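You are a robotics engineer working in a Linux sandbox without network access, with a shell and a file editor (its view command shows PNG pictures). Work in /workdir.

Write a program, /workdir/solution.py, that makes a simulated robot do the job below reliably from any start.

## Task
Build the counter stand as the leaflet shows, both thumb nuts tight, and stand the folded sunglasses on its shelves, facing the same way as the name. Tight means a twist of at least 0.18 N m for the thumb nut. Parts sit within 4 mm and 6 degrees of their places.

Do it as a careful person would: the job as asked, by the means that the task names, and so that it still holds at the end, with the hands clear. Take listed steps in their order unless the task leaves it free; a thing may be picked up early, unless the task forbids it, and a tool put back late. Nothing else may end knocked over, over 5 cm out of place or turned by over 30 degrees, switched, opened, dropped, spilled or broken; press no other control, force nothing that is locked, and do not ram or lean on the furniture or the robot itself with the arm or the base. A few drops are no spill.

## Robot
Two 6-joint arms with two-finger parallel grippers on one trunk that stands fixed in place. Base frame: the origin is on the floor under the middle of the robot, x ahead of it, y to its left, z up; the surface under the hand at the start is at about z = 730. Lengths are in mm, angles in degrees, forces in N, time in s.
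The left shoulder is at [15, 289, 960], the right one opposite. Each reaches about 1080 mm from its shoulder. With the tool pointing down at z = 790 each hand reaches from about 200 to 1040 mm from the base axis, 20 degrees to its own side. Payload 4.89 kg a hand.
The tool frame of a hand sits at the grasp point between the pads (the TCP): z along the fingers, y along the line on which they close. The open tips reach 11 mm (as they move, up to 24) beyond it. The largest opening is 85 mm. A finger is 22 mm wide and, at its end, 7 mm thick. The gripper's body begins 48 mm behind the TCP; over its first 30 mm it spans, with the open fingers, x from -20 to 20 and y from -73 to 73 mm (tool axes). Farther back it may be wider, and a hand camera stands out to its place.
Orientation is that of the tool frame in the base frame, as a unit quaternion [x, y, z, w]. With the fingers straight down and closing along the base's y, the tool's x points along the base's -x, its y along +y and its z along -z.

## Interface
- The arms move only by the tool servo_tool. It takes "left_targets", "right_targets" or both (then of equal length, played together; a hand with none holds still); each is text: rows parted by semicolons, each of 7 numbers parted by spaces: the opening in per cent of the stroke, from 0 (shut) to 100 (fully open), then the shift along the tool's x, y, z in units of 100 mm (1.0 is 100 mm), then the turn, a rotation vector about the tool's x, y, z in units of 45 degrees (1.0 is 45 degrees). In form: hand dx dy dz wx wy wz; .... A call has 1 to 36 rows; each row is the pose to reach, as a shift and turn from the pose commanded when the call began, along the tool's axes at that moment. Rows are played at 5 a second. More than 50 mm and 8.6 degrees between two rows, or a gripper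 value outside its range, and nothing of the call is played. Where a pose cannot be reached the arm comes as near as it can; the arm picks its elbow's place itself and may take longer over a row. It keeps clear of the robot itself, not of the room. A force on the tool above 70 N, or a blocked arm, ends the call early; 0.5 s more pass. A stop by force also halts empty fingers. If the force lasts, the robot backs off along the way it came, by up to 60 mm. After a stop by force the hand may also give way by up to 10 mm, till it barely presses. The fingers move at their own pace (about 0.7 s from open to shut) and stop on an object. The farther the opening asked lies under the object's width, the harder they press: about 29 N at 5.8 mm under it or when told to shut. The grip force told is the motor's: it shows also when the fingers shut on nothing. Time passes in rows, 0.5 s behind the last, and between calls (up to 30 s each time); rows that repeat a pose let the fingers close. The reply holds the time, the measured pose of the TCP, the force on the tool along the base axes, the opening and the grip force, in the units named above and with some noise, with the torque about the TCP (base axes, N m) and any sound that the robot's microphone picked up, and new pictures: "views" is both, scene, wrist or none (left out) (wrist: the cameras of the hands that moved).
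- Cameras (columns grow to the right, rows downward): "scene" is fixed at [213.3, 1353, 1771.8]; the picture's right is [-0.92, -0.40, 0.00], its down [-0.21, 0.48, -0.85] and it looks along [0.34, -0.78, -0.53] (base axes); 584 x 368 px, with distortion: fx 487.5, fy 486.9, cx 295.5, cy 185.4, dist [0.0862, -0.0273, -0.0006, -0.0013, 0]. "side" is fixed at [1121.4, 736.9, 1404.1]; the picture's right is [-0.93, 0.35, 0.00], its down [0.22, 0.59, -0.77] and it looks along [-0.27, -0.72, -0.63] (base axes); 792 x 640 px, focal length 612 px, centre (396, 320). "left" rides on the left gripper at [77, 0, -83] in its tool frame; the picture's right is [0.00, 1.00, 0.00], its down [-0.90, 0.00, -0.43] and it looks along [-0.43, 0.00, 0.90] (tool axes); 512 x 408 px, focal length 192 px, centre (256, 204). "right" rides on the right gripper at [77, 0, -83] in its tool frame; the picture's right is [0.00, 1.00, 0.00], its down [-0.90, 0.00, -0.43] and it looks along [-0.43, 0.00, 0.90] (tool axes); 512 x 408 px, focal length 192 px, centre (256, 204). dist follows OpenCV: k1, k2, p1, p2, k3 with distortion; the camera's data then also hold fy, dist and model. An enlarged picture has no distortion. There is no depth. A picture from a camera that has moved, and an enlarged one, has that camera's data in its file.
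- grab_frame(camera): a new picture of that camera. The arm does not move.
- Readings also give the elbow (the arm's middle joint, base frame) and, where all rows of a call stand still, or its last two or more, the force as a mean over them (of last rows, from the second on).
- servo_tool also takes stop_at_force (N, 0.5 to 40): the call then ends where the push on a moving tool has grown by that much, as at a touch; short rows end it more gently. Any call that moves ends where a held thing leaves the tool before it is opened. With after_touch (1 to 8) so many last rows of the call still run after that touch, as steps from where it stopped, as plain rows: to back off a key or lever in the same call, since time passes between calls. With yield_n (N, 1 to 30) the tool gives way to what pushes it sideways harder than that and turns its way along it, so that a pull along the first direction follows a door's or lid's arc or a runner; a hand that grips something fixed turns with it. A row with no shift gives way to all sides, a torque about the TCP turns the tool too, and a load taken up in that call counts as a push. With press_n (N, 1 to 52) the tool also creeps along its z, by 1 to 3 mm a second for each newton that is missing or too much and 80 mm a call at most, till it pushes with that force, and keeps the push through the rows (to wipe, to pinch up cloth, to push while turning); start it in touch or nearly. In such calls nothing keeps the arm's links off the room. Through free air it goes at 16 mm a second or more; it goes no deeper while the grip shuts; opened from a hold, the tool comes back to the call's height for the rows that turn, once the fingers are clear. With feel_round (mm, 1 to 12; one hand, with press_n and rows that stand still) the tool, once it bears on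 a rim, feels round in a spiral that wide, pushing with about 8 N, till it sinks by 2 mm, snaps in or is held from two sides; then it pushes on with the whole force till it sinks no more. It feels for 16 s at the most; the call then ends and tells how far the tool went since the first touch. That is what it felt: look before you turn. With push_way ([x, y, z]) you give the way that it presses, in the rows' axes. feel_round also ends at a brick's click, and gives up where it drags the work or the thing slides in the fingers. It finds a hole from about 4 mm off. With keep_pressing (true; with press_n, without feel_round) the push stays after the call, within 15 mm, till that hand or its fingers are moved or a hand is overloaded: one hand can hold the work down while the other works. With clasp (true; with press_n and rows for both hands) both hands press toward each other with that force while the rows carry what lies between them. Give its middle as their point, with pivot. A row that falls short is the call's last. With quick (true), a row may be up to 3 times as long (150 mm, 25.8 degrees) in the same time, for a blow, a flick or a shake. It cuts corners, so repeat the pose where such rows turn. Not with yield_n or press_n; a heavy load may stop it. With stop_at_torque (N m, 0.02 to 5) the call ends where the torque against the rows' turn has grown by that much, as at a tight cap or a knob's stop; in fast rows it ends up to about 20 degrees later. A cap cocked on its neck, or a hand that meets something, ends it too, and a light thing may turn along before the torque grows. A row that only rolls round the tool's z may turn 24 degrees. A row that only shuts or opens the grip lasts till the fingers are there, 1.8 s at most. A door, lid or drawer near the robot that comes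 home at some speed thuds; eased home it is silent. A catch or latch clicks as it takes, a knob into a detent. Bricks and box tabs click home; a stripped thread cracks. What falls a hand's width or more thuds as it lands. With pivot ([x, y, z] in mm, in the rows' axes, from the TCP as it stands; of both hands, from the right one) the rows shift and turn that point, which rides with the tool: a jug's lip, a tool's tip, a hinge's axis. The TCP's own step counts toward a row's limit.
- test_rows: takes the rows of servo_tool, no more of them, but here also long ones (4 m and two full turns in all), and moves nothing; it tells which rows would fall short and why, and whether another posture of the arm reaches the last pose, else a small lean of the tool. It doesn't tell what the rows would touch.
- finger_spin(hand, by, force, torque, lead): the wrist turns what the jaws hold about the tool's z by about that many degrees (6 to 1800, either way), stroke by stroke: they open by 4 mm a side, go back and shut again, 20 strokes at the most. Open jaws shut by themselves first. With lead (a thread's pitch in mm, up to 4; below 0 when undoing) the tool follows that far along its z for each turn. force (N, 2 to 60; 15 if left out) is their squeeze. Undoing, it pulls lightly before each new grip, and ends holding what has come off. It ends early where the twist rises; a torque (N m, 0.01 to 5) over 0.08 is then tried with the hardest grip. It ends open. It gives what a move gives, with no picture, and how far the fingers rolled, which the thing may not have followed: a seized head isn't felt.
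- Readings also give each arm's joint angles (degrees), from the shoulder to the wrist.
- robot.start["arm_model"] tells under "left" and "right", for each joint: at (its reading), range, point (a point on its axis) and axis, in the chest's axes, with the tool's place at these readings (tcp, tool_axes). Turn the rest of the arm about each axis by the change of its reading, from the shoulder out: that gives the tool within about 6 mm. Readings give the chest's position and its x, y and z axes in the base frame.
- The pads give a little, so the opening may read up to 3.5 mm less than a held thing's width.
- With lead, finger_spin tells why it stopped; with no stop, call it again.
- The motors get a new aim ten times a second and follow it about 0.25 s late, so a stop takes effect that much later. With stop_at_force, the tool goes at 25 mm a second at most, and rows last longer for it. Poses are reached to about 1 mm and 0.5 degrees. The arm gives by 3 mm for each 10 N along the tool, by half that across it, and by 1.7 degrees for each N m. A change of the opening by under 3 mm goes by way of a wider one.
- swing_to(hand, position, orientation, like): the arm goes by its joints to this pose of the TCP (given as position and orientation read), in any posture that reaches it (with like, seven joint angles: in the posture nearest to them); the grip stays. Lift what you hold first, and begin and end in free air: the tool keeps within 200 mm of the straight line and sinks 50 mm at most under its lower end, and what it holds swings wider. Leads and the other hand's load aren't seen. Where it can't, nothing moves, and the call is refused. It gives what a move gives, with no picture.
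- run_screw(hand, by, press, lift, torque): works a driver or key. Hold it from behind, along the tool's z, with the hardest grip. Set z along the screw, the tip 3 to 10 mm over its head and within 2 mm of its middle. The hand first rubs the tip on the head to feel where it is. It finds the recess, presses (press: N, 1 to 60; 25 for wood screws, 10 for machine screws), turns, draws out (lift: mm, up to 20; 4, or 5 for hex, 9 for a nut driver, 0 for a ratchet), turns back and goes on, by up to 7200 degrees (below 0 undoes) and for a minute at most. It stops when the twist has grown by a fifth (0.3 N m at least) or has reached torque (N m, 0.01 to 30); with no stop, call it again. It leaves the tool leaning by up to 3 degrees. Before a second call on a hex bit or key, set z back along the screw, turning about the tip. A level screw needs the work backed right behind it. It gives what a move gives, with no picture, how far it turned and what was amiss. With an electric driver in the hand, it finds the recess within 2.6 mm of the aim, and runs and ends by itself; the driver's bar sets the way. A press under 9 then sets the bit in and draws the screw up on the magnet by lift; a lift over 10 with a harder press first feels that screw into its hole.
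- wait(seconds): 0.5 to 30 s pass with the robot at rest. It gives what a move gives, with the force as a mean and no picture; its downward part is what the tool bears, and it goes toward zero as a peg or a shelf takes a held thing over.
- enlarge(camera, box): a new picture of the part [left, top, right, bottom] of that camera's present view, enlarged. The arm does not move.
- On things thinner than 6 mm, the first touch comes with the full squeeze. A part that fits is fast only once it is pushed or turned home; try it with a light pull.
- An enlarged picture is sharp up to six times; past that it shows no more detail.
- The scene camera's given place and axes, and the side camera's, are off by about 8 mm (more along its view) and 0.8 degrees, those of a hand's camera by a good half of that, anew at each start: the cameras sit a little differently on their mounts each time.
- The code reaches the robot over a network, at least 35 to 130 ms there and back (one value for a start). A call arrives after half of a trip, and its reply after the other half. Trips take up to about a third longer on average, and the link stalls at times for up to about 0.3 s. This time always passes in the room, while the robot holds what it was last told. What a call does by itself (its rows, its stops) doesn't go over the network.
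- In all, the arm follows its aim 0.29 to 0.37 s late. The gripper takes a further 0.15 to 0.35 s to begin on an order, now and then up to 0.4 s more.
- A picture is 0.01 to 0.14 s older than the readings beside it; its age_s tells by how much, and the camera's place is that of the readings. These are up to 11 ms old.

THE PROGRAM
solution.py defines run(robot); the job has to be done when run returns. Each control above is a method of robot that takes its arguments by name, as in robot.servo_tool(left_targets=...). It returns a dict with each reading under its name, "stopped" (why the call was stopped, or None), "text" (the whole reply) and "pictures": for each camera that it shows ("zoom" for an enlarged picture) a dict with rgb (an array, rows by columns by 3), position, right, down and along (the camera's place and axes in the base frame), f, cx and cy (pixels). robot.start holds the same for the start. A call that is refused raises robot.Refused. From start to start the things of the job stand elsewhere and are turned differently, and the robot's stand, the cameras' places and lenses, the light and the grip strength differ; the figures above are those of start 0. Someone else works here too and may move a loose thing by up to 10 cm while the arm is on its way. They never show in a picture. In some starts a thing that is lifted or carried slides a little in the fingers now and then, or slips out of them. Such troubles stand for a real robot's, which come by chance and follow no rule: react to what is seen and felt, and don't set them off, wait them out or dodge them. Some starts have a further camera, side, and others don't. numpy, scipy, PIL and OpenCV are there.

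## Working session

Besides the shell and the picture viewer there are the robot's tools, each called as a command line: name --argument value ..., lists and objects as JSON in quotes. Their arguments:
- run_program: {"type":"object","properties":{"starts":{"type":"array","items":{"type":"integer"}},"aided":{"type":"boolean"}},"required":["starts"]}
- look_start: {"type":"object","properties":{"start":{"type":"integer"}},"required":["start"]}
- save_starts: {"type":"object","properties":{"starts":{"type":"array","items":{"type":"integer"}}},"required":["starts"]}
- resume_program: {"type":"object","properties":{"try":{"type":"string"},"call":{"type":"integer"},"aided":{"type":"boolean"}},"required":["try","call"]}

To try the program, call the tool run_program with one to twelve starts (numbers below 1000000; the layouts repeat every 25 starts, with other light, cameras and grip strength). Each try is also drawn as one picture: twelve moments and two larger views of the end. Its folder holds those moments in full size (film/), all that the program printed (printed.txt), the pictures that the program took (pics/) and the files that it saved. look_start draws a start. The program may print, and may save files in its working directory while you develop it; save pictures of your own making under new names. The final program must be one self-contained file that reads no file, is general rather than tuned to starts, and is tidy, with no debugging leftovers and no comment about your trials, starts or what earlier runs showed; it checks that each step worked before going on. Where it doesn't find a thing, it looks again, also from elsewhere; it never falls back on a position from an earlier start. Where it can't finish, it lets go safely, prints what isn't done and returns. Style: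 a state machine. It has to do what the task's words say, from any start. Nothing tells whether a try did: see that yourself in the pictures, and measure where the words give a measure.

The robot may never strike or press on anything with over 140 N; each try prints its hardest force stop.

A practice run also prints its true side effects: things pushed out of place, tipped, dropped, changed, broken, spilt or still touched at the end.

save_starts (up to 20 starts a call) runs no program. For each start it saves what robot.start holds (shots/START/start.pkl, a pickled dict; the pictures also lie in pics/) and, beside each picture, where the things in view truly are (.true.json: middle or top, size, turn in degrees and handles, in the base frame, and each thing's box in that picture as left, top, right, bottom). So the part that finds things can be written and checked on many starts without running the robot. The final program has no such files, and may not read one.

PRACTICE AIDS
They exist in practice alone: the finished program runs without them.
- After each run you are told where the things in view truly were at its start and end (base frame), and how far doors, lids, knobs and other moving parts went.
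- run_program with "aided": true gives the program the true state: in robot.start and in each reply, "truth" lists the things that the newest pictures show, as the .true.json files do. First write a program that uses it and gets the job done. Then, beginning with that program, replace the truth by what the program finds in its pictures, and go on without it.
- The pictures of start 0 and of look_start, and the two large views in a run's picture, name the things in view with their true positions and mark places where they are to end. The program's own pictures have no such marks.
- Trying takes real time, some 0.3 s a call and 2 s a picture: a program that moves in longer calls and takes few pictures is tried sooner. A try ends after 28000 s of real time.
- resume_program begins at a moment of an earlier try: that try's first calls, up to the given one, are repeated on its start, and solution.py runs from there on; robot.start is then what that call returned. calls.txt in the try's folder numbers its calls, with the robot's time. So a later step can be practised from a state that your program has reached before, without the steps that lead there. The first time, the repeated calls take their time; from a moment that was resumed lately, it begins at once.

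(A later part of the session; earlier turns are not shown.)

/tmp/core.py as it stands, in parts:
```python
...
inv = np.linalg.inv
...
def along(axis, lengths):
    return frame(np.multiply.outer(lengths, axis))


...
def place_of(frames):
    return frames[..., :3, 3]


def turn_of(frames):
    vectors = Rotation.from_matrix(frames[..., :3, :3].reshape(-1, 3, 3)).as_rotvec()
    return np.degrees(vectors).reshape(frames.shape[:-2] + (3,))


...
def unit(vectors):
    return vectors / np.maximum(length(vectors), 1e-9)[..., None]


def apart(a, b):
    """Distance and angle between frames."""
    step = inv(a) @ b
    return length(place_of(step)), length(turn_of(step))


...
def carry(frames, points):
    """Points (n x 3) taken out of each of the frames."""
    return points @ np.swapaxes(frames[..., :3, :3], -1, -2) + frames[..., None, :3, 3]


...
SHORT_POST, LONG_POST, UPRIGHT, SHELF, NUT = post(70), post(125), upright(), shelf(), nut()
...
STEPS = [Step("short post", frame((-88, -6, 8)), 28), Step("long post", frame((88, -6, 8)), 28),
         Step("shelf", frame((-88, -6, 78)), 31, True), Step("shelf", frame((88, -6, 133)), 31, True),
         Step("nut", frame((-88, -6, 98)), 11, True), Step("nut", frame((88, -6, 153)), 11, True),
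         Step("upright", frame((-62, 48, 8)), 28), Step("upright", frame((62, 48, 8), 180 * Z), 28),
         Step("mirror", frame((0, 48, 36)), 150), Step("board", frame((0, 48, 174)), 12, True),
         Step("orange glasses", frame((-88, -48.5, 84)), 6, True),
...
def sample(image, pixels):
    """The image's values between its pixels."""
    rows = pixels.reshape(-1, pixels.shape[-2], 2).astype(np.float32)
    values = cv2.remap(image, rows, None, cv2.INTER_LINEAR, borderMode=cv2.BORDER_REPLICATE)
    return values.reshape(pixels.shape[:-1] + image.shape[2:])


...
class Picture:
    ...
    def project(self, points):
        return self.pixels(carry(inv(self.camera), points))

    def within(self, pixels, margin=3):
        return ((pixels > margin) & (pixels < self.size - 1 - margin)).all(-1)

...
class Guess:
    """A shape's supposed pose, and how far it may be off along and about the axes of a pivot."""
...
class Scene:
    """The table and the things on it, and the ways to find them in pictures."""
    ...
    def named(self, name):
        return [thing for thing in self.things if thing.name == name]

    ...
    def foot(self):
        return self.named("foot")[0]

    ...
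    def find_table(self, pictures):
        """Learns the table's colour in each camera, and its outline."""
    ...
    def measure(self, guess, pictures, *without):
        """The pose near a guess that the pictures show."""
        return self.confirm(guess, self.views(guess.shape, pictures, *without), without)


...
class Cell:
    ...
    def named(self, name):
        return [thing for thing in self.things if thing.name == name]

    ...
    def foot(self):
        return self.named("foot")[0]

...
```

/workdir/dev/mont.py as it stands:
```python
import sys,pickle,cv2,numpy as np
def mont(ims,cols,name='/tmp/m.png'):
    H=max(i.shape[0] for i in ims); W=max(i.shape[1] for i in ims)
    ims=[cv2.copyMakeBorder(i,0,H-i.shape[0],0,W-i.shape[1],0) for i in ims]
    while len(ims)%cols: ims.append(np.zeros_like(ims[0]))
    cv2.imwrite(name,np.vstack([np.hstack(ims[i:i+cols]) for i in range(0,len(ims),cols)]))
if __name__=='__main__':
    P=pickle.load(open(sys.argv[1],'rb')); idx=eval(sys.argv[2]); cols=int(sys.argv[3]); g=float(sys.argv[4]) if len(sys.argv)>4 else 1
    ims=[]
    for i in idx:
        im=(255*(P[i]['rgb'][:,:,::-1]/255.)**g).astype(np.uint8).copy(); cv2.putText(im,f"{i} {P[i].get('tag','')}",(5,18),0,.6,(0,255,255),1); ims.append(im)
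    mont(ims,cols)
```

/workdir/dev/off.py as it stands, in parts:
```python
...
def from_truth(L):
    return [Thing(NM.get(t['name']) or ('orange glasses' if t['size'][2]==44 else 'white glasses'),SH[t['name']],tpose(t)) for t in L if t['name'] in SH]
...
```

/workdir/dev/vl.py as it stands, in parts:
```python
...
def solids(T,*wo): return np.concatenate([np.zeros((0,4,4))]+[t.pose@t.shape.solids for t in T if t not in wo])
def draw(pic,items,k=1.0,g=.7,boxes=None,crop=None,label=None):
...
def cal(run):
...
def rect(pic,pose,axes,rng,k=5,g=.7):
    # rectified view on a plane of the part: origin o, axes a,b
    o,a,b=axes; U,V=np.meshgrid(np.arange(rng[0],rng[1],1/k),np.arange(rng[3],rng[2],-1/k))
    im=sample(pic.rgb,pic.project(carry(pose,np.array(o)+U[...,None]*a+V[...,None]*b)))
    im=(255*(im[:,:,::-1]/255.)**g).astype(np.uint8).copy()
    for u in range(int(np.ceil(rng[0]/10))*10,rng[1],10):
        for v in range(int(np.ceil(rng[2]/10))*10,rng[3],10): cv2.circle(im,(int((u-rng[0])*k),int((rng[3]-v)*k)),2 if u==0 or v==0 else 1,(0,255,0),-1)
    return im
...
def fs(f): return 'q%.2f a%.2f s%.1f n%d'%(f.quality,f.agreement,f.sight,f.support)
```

```bash
cd /workdir/dev; cat > v8.py <<'EOF'
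from vl import *
ims=[]
SUP={2:[0],3:[1],4:[0],5:[1],8:[6,7],9:[6,7],10:[2],11:[3]}
for run in sys.argv[1:]:
    C,arms=cal(run); S=Scene(); S.find_table(C[0]['P']); foot=[t for t in C[0]['T'] if t.name=='foot'][0].pose; seated={}
    for ci,c in enumerate(C):
        if c['kind'] not in('hover','seated'): continue
        S.things=c['T']; th=c['T'][c['thing']]; st=STEPS[c['step']]
        for k,(i,pose) in seated.items(): c['T'][i].pose=pose
        t0=time.time(); tr=from_truth(c['truth']); items=[]
        if c['kind']=='hover':
            tool=th.pose@c['grip']; g=Guess(th.shape,th.pose,tool@along(Z,8),np.array([4,.5,3,.7,4,.7])); f=S.measure(g,c['P'],th)
            d=inv(g.pivot)@f.pose@inv(th.pose)@g.pivot; f1=S.measure(g,c['P'][:1],th); d1=inv(g.pivot)@f1.pose@inv(th.pose)@g.pivot
            print('%2d %-10s held'%(ci,th.name[:10]),place_of(d).round(1),turn_of(d).round(1),fs(f),f.doubt[[0,2,4]],'| own',place_of(d1)[::2].round(1),turn_of(d1)[1].round(1),'a%.2f'%f1.agreement,f1.doubt[[0,2,4]].round(1)); th.pose=f.pose; items.append((th.shape,f.pose))
            for k in SUP.get(c['step'],[]):
                su=c['T'][seated[k][0]]; nom=foot@STEPS[k].seat; g=Guess(su.shape,su.pose,su.pose@along(Z,14),np.array([.5,.5,.5,1.5,1.5,1.5]) if su.shape is not SHELF else np.array([2,2,1,2,2,2.])); f=S.measure(g,c['P'],su)
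                top=su.shape.corners[:,2].max()*Z; d=inv(nom)@f.pose; print('      support',su.name,'top',(carry(d,top[None])[0]-top).round(1),fs(f),f.doubt[3:]); items.append((su.shape,f.pose,(0,0,255)))
            ims+=[draw(p,items,.74,boxes=S.solids(*[t for t in S.things if t.shape is th.shape])) for p in c['P']]
        else:
            nom=foot@st.seat; th.pose=min(nom@th.shape.turns,key=lambda T:apart(T,nom)[1]); tall=th.shape in(SHORT_POST,LONG_POST,UPRIGHT)
            g=Guess(th.shape,th.pose,th.pose@along(Z,14),np.array([.5,.5,2,1.5,1.5,1.5]) if tall else np.array([2,2,3,2,2,2.])); f=S.measure(g,c['P'],th); d=inv(nom)@f.pose
            top=th.shape.corners[:,2].max()*Z
            print('%2d %-10s SEAT'%(ci,th.name[:10]),place_of(d).round(1),turn_of(d).round(1),'top',(carry(d,top[None])[0]-top).round(1),fs(f),'%.1fs'%(time.time()-t0)); seated[c['step']]=(c['thing'],f.pose)
mont(ims[:20],5)
EOF
python3 v8.py 010_start2
```

```text
import 1.6
 3 short post held [ 1.8 -0.6 -2.1] [-1.3 -3.4  0.2] q0.82 a0.67 s1.6 n180 [0.59 0.57 0.47] | own [ 0.4 -0.5] -2.5 a0.74 [1.  0.9 0.8]
 4 short post SEAT [-0.3 -0.1  1.6] [-1.2  2.1  0.1] top [3.5 2.  1.5] q0.84 a0.74 s1.4 n168 0.7s
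 6 long post  held [ 1.9 -0.3 -0.5] [-0.1 -0.1 -0.5] q0.92 a0.67 s1.6 n266 [0.61 0.46 0.26] | own [1.1 0.4] 0.1 a0.76 [0.9 0.9 0.4]
 7 long post  SEAT [ 0.2 -0.1 -0.4] [-0.4 -0.1  1.1] top [-0.2  1.1 -0.4] q0.93 a0.75 s1.3 n214 0.7s
 9 shelf      held [ 0.5 -0.3 -0.5] [ 0.1 -0.4 -0.2] q0.87 a0.62 s1.2 n426 [0.17 0.12 0.19] | own [-0.6  0.8] -0.4 a0.84 [0.2 0.4 0.4]
      support short post top [-0.4  0.6  1.2] q0.84 a0.81 s1.3 n140 [0.46 0.36 0.93]
10 shelf      SEAT [-0.5 -0.5  1. ] [2.7 0.1 0. ] top [-0.5 -1.5  1. ] q0.87 a0.79 s2.1 n660 0.7s
12 shelf      held [ 1.1 -0.9 -0.6] [-0.2 -0.6 -0.5] q0.87 a0.54 s1.9 n517 [0.12 0.09 0.12] | own [ 0.9 -0.1] -0.6 a0.53 [0.1 0.2 0.2]
      support long post top [-0.2 -0.3 -0.2] q0.81 a0.73 s1.0 n180 [0.18 0.29 0.79]
13 shelf      SEAT [ 0.1 -2.8  0.4] [ 3.4 -0.3  0.2] top [ 0.  -4.   0.4] q0.84 a0.65 s2.0 n602 0.7s
15 nut        held [-0.4 -0.4 -0.5] [0.1 0.6 0. ] q0.80 a0.38 s1.9 n105 [0.2  0.14 0.92] | own [-1.2  0.4] 1.0 a0.59 [0.9 1.2 1.7]
      support short post top [4.  0.7 1.5] q0.95 a0.78 s0.5 n51 [0.83 1.24 1.05]
16 nut        SEAT [0.8 0.3 1. ] [-0.2 -0.4  0.1] top [0.7 0.3 1. ] q0.88 a0.27 s2.2 n142 0.5s
18 nut        held [-0.8 -0.3 -0.5] [ 0.1 -1.1  0. ] q0.83 a0.50 s1.1 n68 [0.33 0.39 1.67] | own [-0.8 -0.4] -0.4 a0.53 [1.  1.3 1.9]
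      support long post top [ 1.7 -1.5 -0.3] q0.92 a0.81 s0.6 n87 [0.27 0.24 1.11]
19 nut        SEAT [-1.8 -0.1  1.9] [ 0.6 -0.2  0.1] top [-1.9 -0.3  1.9] q0.78 a-0.42 s2.2 n146 0.6s
21 upright    held [-0.9 -0.2 -3. ] [-0.5  0.1 -0. ] q0.95 a0.66 s1.8 n280 [0.35 0.33 0.18] | own [1.9 2.4] -0.9 a0.83 [1.2 1.  0.5]
22 upright    SEAT [-0.1  0.1 -0.5] [-0.1  0.1  0.2] top [ 0.3  0.3 -0.5] q0.93 a0.67 s1.6 n256 0.5s
24 upright    held [-0.6 -0.2 -0.3] [ 0.2 -0.1  0. ] q0.95 a0.62 s1.6 n304 [0.36 0.43 0.22] | own [0.1 0.4] -0.2 a0.75 [1.2 1.2 0.4]
25 upright    SEAT [-0.2 -0.1 -2.2] [-0.2 -0.4  0.2] top [-1.3  0.5 -2.2] q0.96 a0.60 s1.5 n261 0.5s
27 mirror     held [ 2.1 -0.3 -0.6] [-0.3 -0.  -0.1] q0.77 a0.27 s1.7 n251 [0.21 0.21 0.17] | own [0.4 0.2] -0.4 a0.66 [0.6 0.7 0.3]
      support upright top [-0.1 -0.3 -0.5] q0.88 a0.50 s0.4 n109 [0.18 0.21 0.97]
      support upright top [ 0.5 -0.1 -2.2] q0.90 a0.35 s0.6 n97 [0.19 0.2  1.04]
28 mirror     SEAT [ 0.  -0.9 -0.1] [-0.8 -0.1  0.2] top [-0.2  0.8 -0.1] q0.95 a0.26 s1.0 n131 0.6s
30 board      held [-0.2 -0.4 -0.7] [-0.2  0.2 -0.2] q0.88 a0.33 s1.4 n219 [0.16 0.15 0.1 ] | own [-0.3  0.4] -0.1 a0.50 [0.2 0.4 0.2]
      support upright top [-0.1 -0.  -0.5] q0.96 a0.41 s0.7 n131 [0.61 0.31 1.05]
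      support upright top [ 0.2 -2.3 -2.1] q0.88 a0.52 s0.6 n110 [0.25 0.15 0.74]
31 board      SEAT [1.8 1.6 0.6] [-0.9 -0.   0.2] top [1.8 2.1 0.6] q0.95 a0.52 s1.7 n267 0.7s
33 orange gla held [ 0.2 -0.9 -0.2] [ 0.2 -0.2  0.7] q0.83 a0.45 s1.5 n356 [0.29 0.31 0.23] | own [-0.8 -1.6] 0.8 a0.43 [0.8 1.2 0.5]
      support shelf top [ 0.1 -1.7  0.8] q0.80 a0.50 s0.8 n250 [0.54 0.26 0.12]
34 orange gla SEAT [ 1.7 -2.4  0.5] [ 0.7  0.2 -0.5] top [ 1.8 -3.   0.5] q0.83 a0.41 s1.5 n370 0.6s
37 white glas held [-1.1 -0.7 -0.7] [-0.3  0.5  0.3] q0.69 a0.26 s1.1 n341 [0.2  0.29 0.24] | own [ 0.3 -1.1] -0.8 a0.08 [1.  1.7 3.1]
      support shelf top [-0.4 -2.6  1.2] q0.77 a0.57 s0.7 n248 [0.26 0.23 0.28]
38 white glas SEAT [-1.   2.8 -1. ] [ 2.9 -0.   2. ] top [-1.   0.7 -1.1] q0.76 a0.38 s1.7 n473 0.6s
```

View /tmp/m.png

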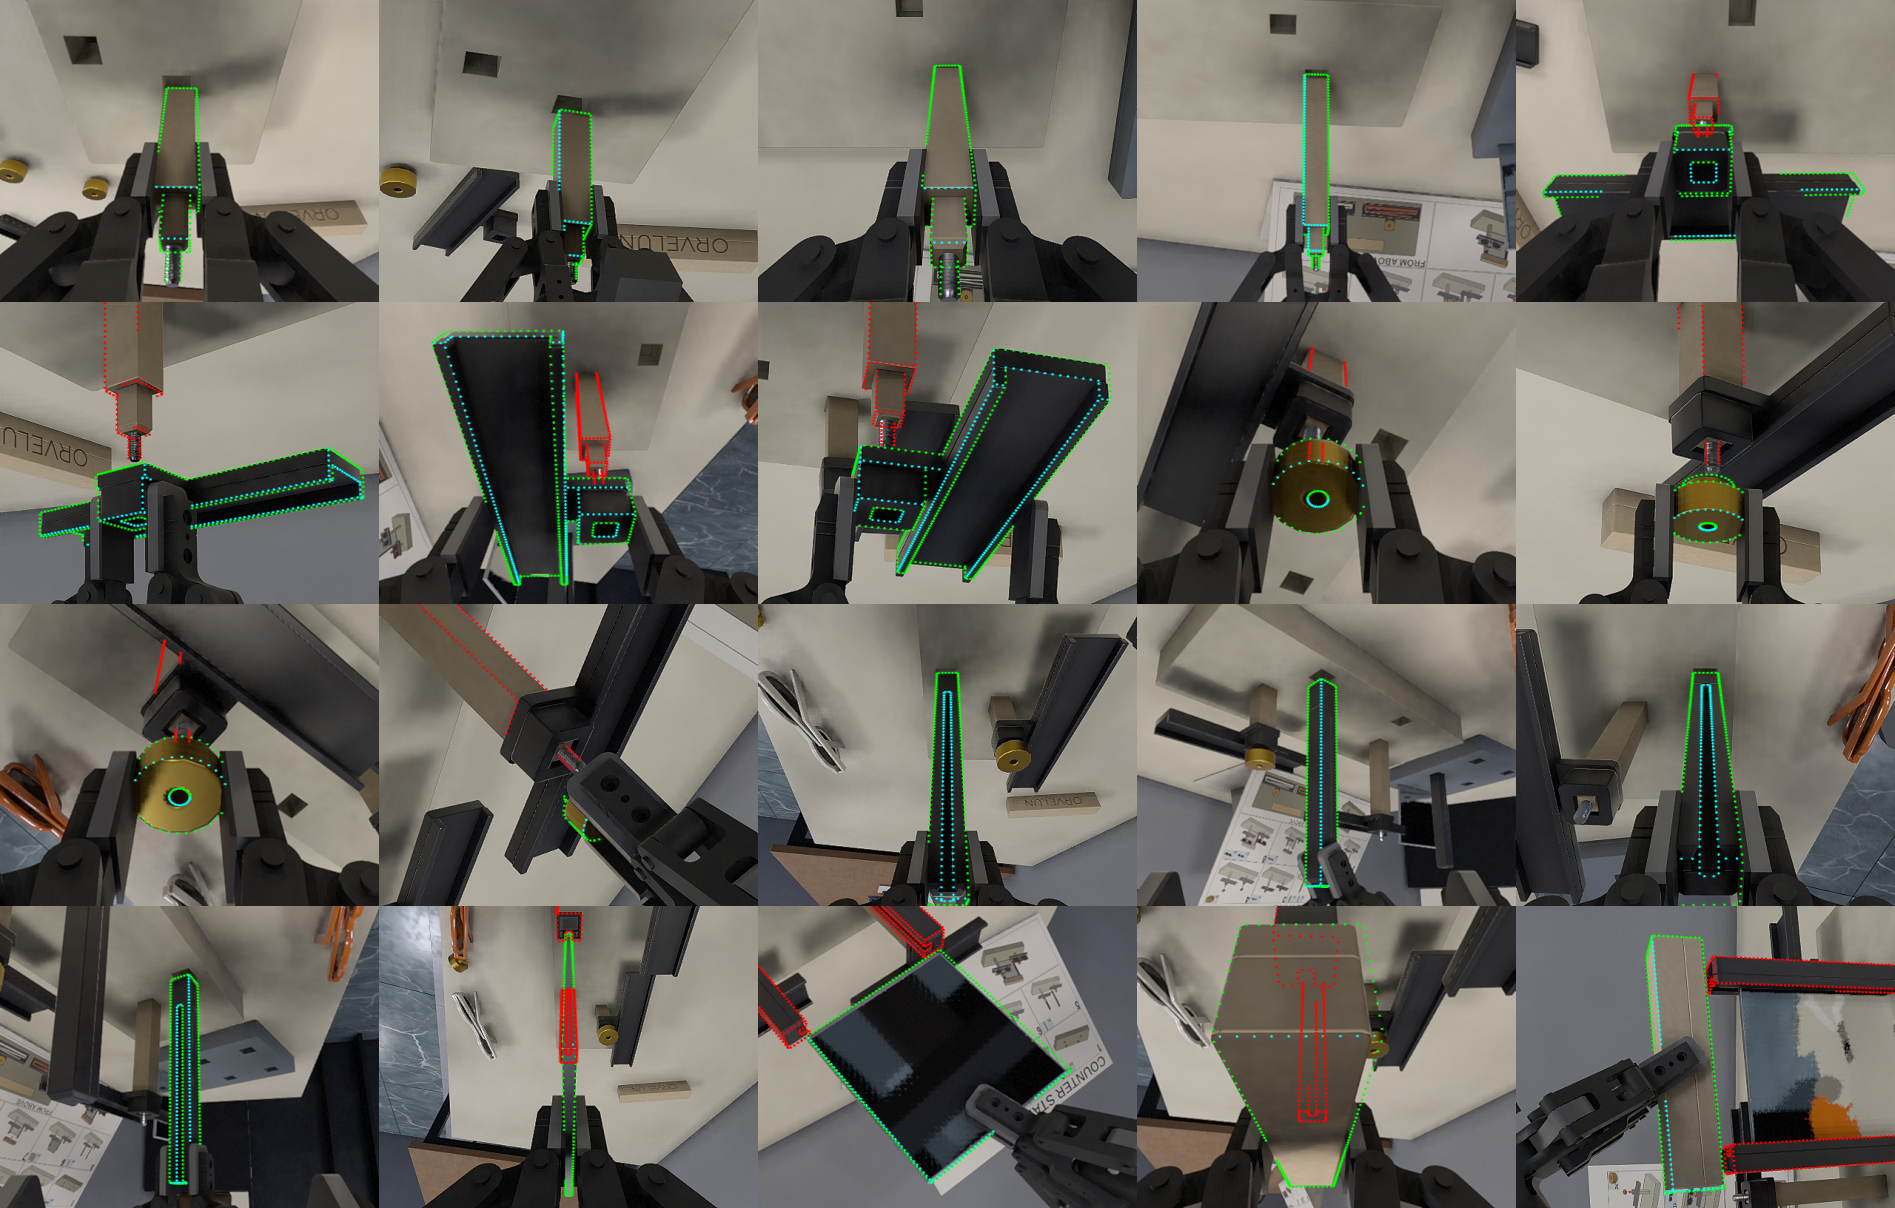

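```bash
cd /workdir/dev; cat > v9.py <<'EOF'
from vl import *
C,arms=cal('010_start2'); ims=[]
for ci,k in ((3,1),(9,1),(15,0),(15,1),(19,0),(19,1)):
    c=C[ci]; p=c['P'][k]; ims.append(draw(p,[],1.2,.6))
mont(ims,3)
for run in ('010_start2','010_start6','010_start0'):
  C,arms=cal(run)
  for c in C:
    for t in c['T']:
      if t.name=='nut' and (c['kind']=='survey' or c['thing'] is not None and c['T'][c['thing']] is t):
        for p in c['P']:
            u=p.project(carry(t.pose,np.array([[8,0,16],[-8,0,16],[0,8,16],[0,-8,16.]])))
            if p.within(u).all():
                v=np.median(sample(p.tone,u[None])[0],0)-p.arm.table_tone; print(c['kind'][:3],'%.2f %.2f %.2f'%(v[0]-v[1],v[2]-v[1],v[1]),end=' | ')
  print()
EOF
python3 v9.py
```

```text
import 1.3
sur 0.22 -1.04 0.09 | sur 0.23 -1.09 -0.44 | sur 0.10 -0.59 0.44 | sur 0.22 -1.09 -0.11 | pic 0.25 -1.15 -0.80 | hov 0.22 -0.85 -1.75 | hov 0.15 -0.64 -1.11 | sea 0.21 -1.04 -1.14 | sea 0.17 -0.66 -0.98 | pic 0.25 -1.13 -0.89 | hov 0.19 -0.91 -0.68 | hov -0.07 0.15 -1.65 | sea 0.02 0.06 -1.69 | sea -0.07 0.20 -2.11 | 
sur -0.06 -0.15 0.47 | sur 0.22 -1.08 -0.14 | sur 0.17 -0.88 0.16 | sur 0.22 -1.04 -0.12 | pic 0.20 -0.95 -0.72 | hov 0.21 -1.06 -1.12 | hov 0.10 -0.17 -1.55 | sea 0.23 -1.10 -0.93 | sea 0.10 -0.16 -0.66 | pic 0.24 -1.10 -1.24 | 
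sur 0.23 -1.10 -0.53 | sur 0.22 -1.10 -0.24 | sur 0.00 -0.49 0.38 | sur 0.16 -0.86 0.18 | 
```

View /tmp/m.png

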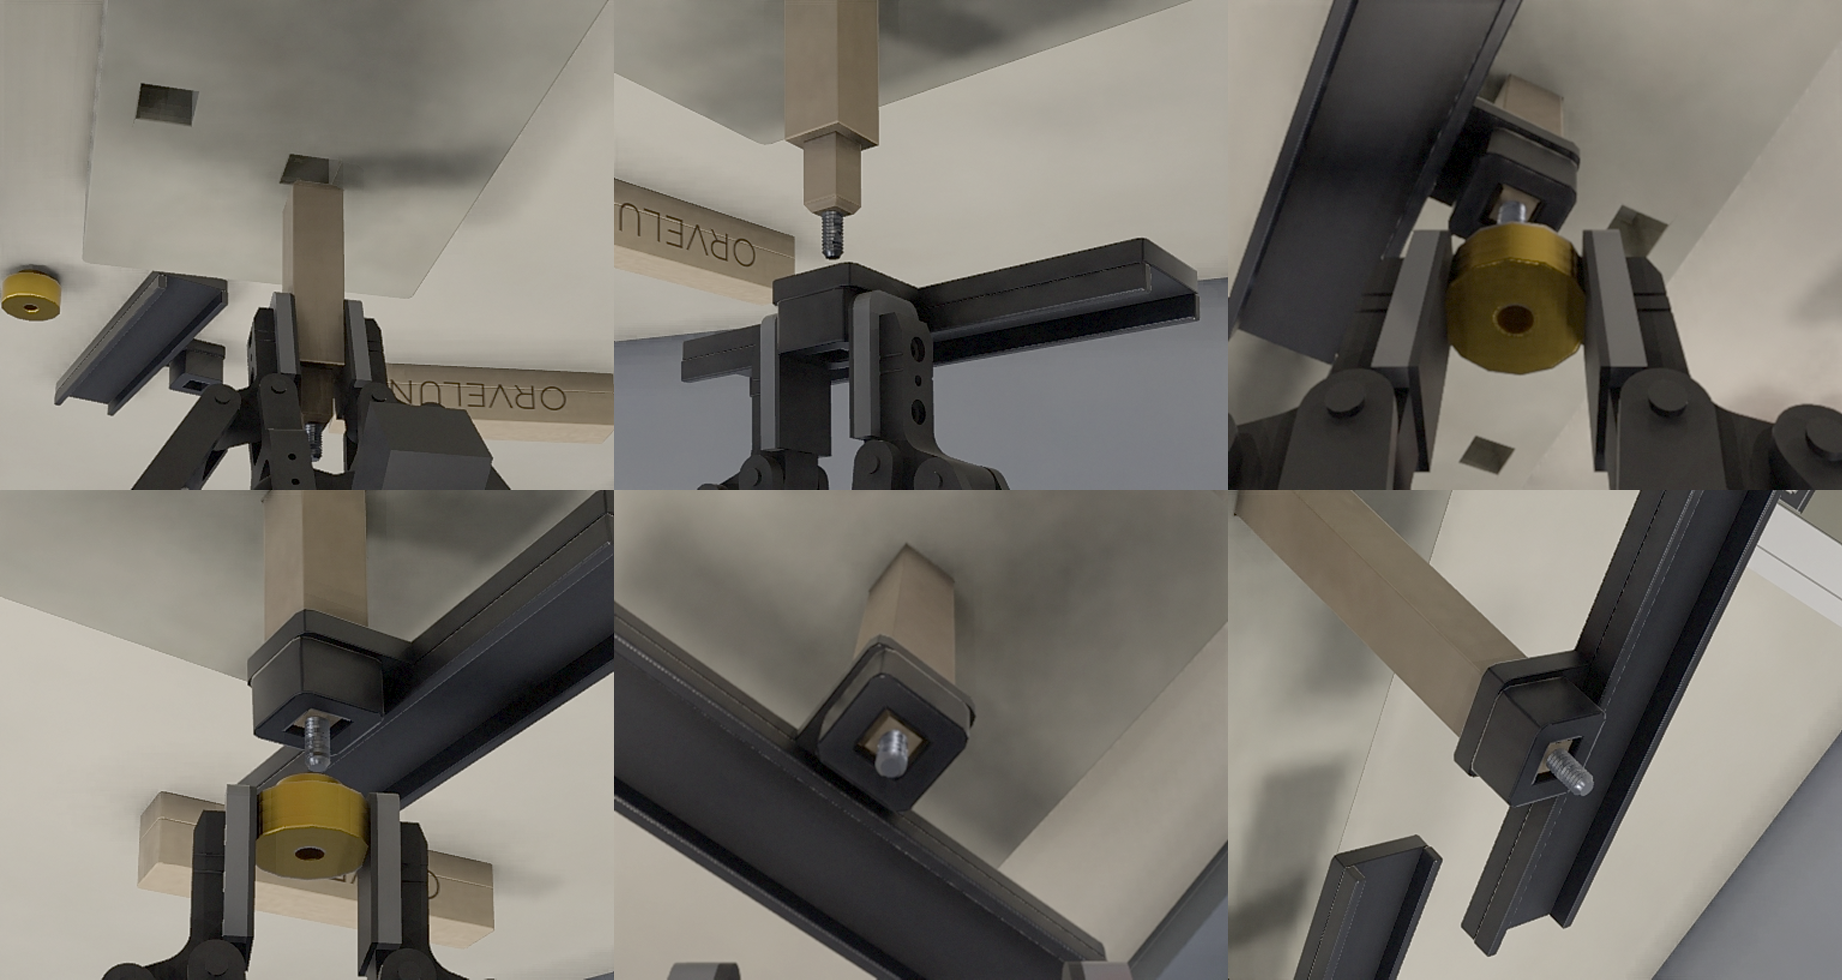

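```bash
cd /workdir/dev; cat > v9.py <<'EOF'
from vl import *
C,arms=cal('010_start2'); ims=[]; S=Scene(); S.find_table(C[0]['P'])
def side(p,pose,z0,z1,w=16,k=12):
    e=place_of(inv(pose)@p.camera); a=unit(np.cross(Z,e)); im=rect(p,pose,((0,0,0),a,Z),(-w,w,z0,z1),k,.55)
    for z in range(z0,z1,5): cv2.putText(im,str(z),(0,int((z1-z)*k)+4),0,.4,(0,255,255),1)
    cv2.putText(im,'el%.0f az%.0f'%(np.degrees(np.arcsin(unit(e-Z*(z0+z1)/2)[2])),np.degrees(np.arctan2(e[1],e[0]))),(60,14),0,.5,(0,0,255),1); return im
for ci,n,h in ((9,'short post',70),(12,'long post',125)):
    c=C[ci]; S.things=c['T']; t=S.named(n)[0]; f=S.measure(Guess(t.shape,t.pose,t.pose@along(Z,14),np.array([.5,.5,.3,1.5,1.5,1.5])),c['P'],t); ims.append(side(c['P'][1],f.pose,h-5,h+35))
for ci,z0 in ((3,-10),(6,-10),(24,-10),(15,-10),(27,None)):
    c=C[ci]; S.things=c['T']; t=c['T'][c['thing']]
    if z0 is None: t=S.named('upright')[0]; z0=150; pose=t.pose
    else: pose=S.measure(Guess(t.shape,t.pose,t.pose@c['grip'],np.array([2,.5,1,.3,1,.3])),c['P'],t).pose
    ims.append(side(c['P'][1],pose,z0,z0+40))
c=C[30]; ims.append(side(c['P'][1],[t for t in c['T'] if t.name=='upright'][0].pose,150,190))
mont(ims,4)
EOF
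python3 v9.py
```

```text
import 1.3
```

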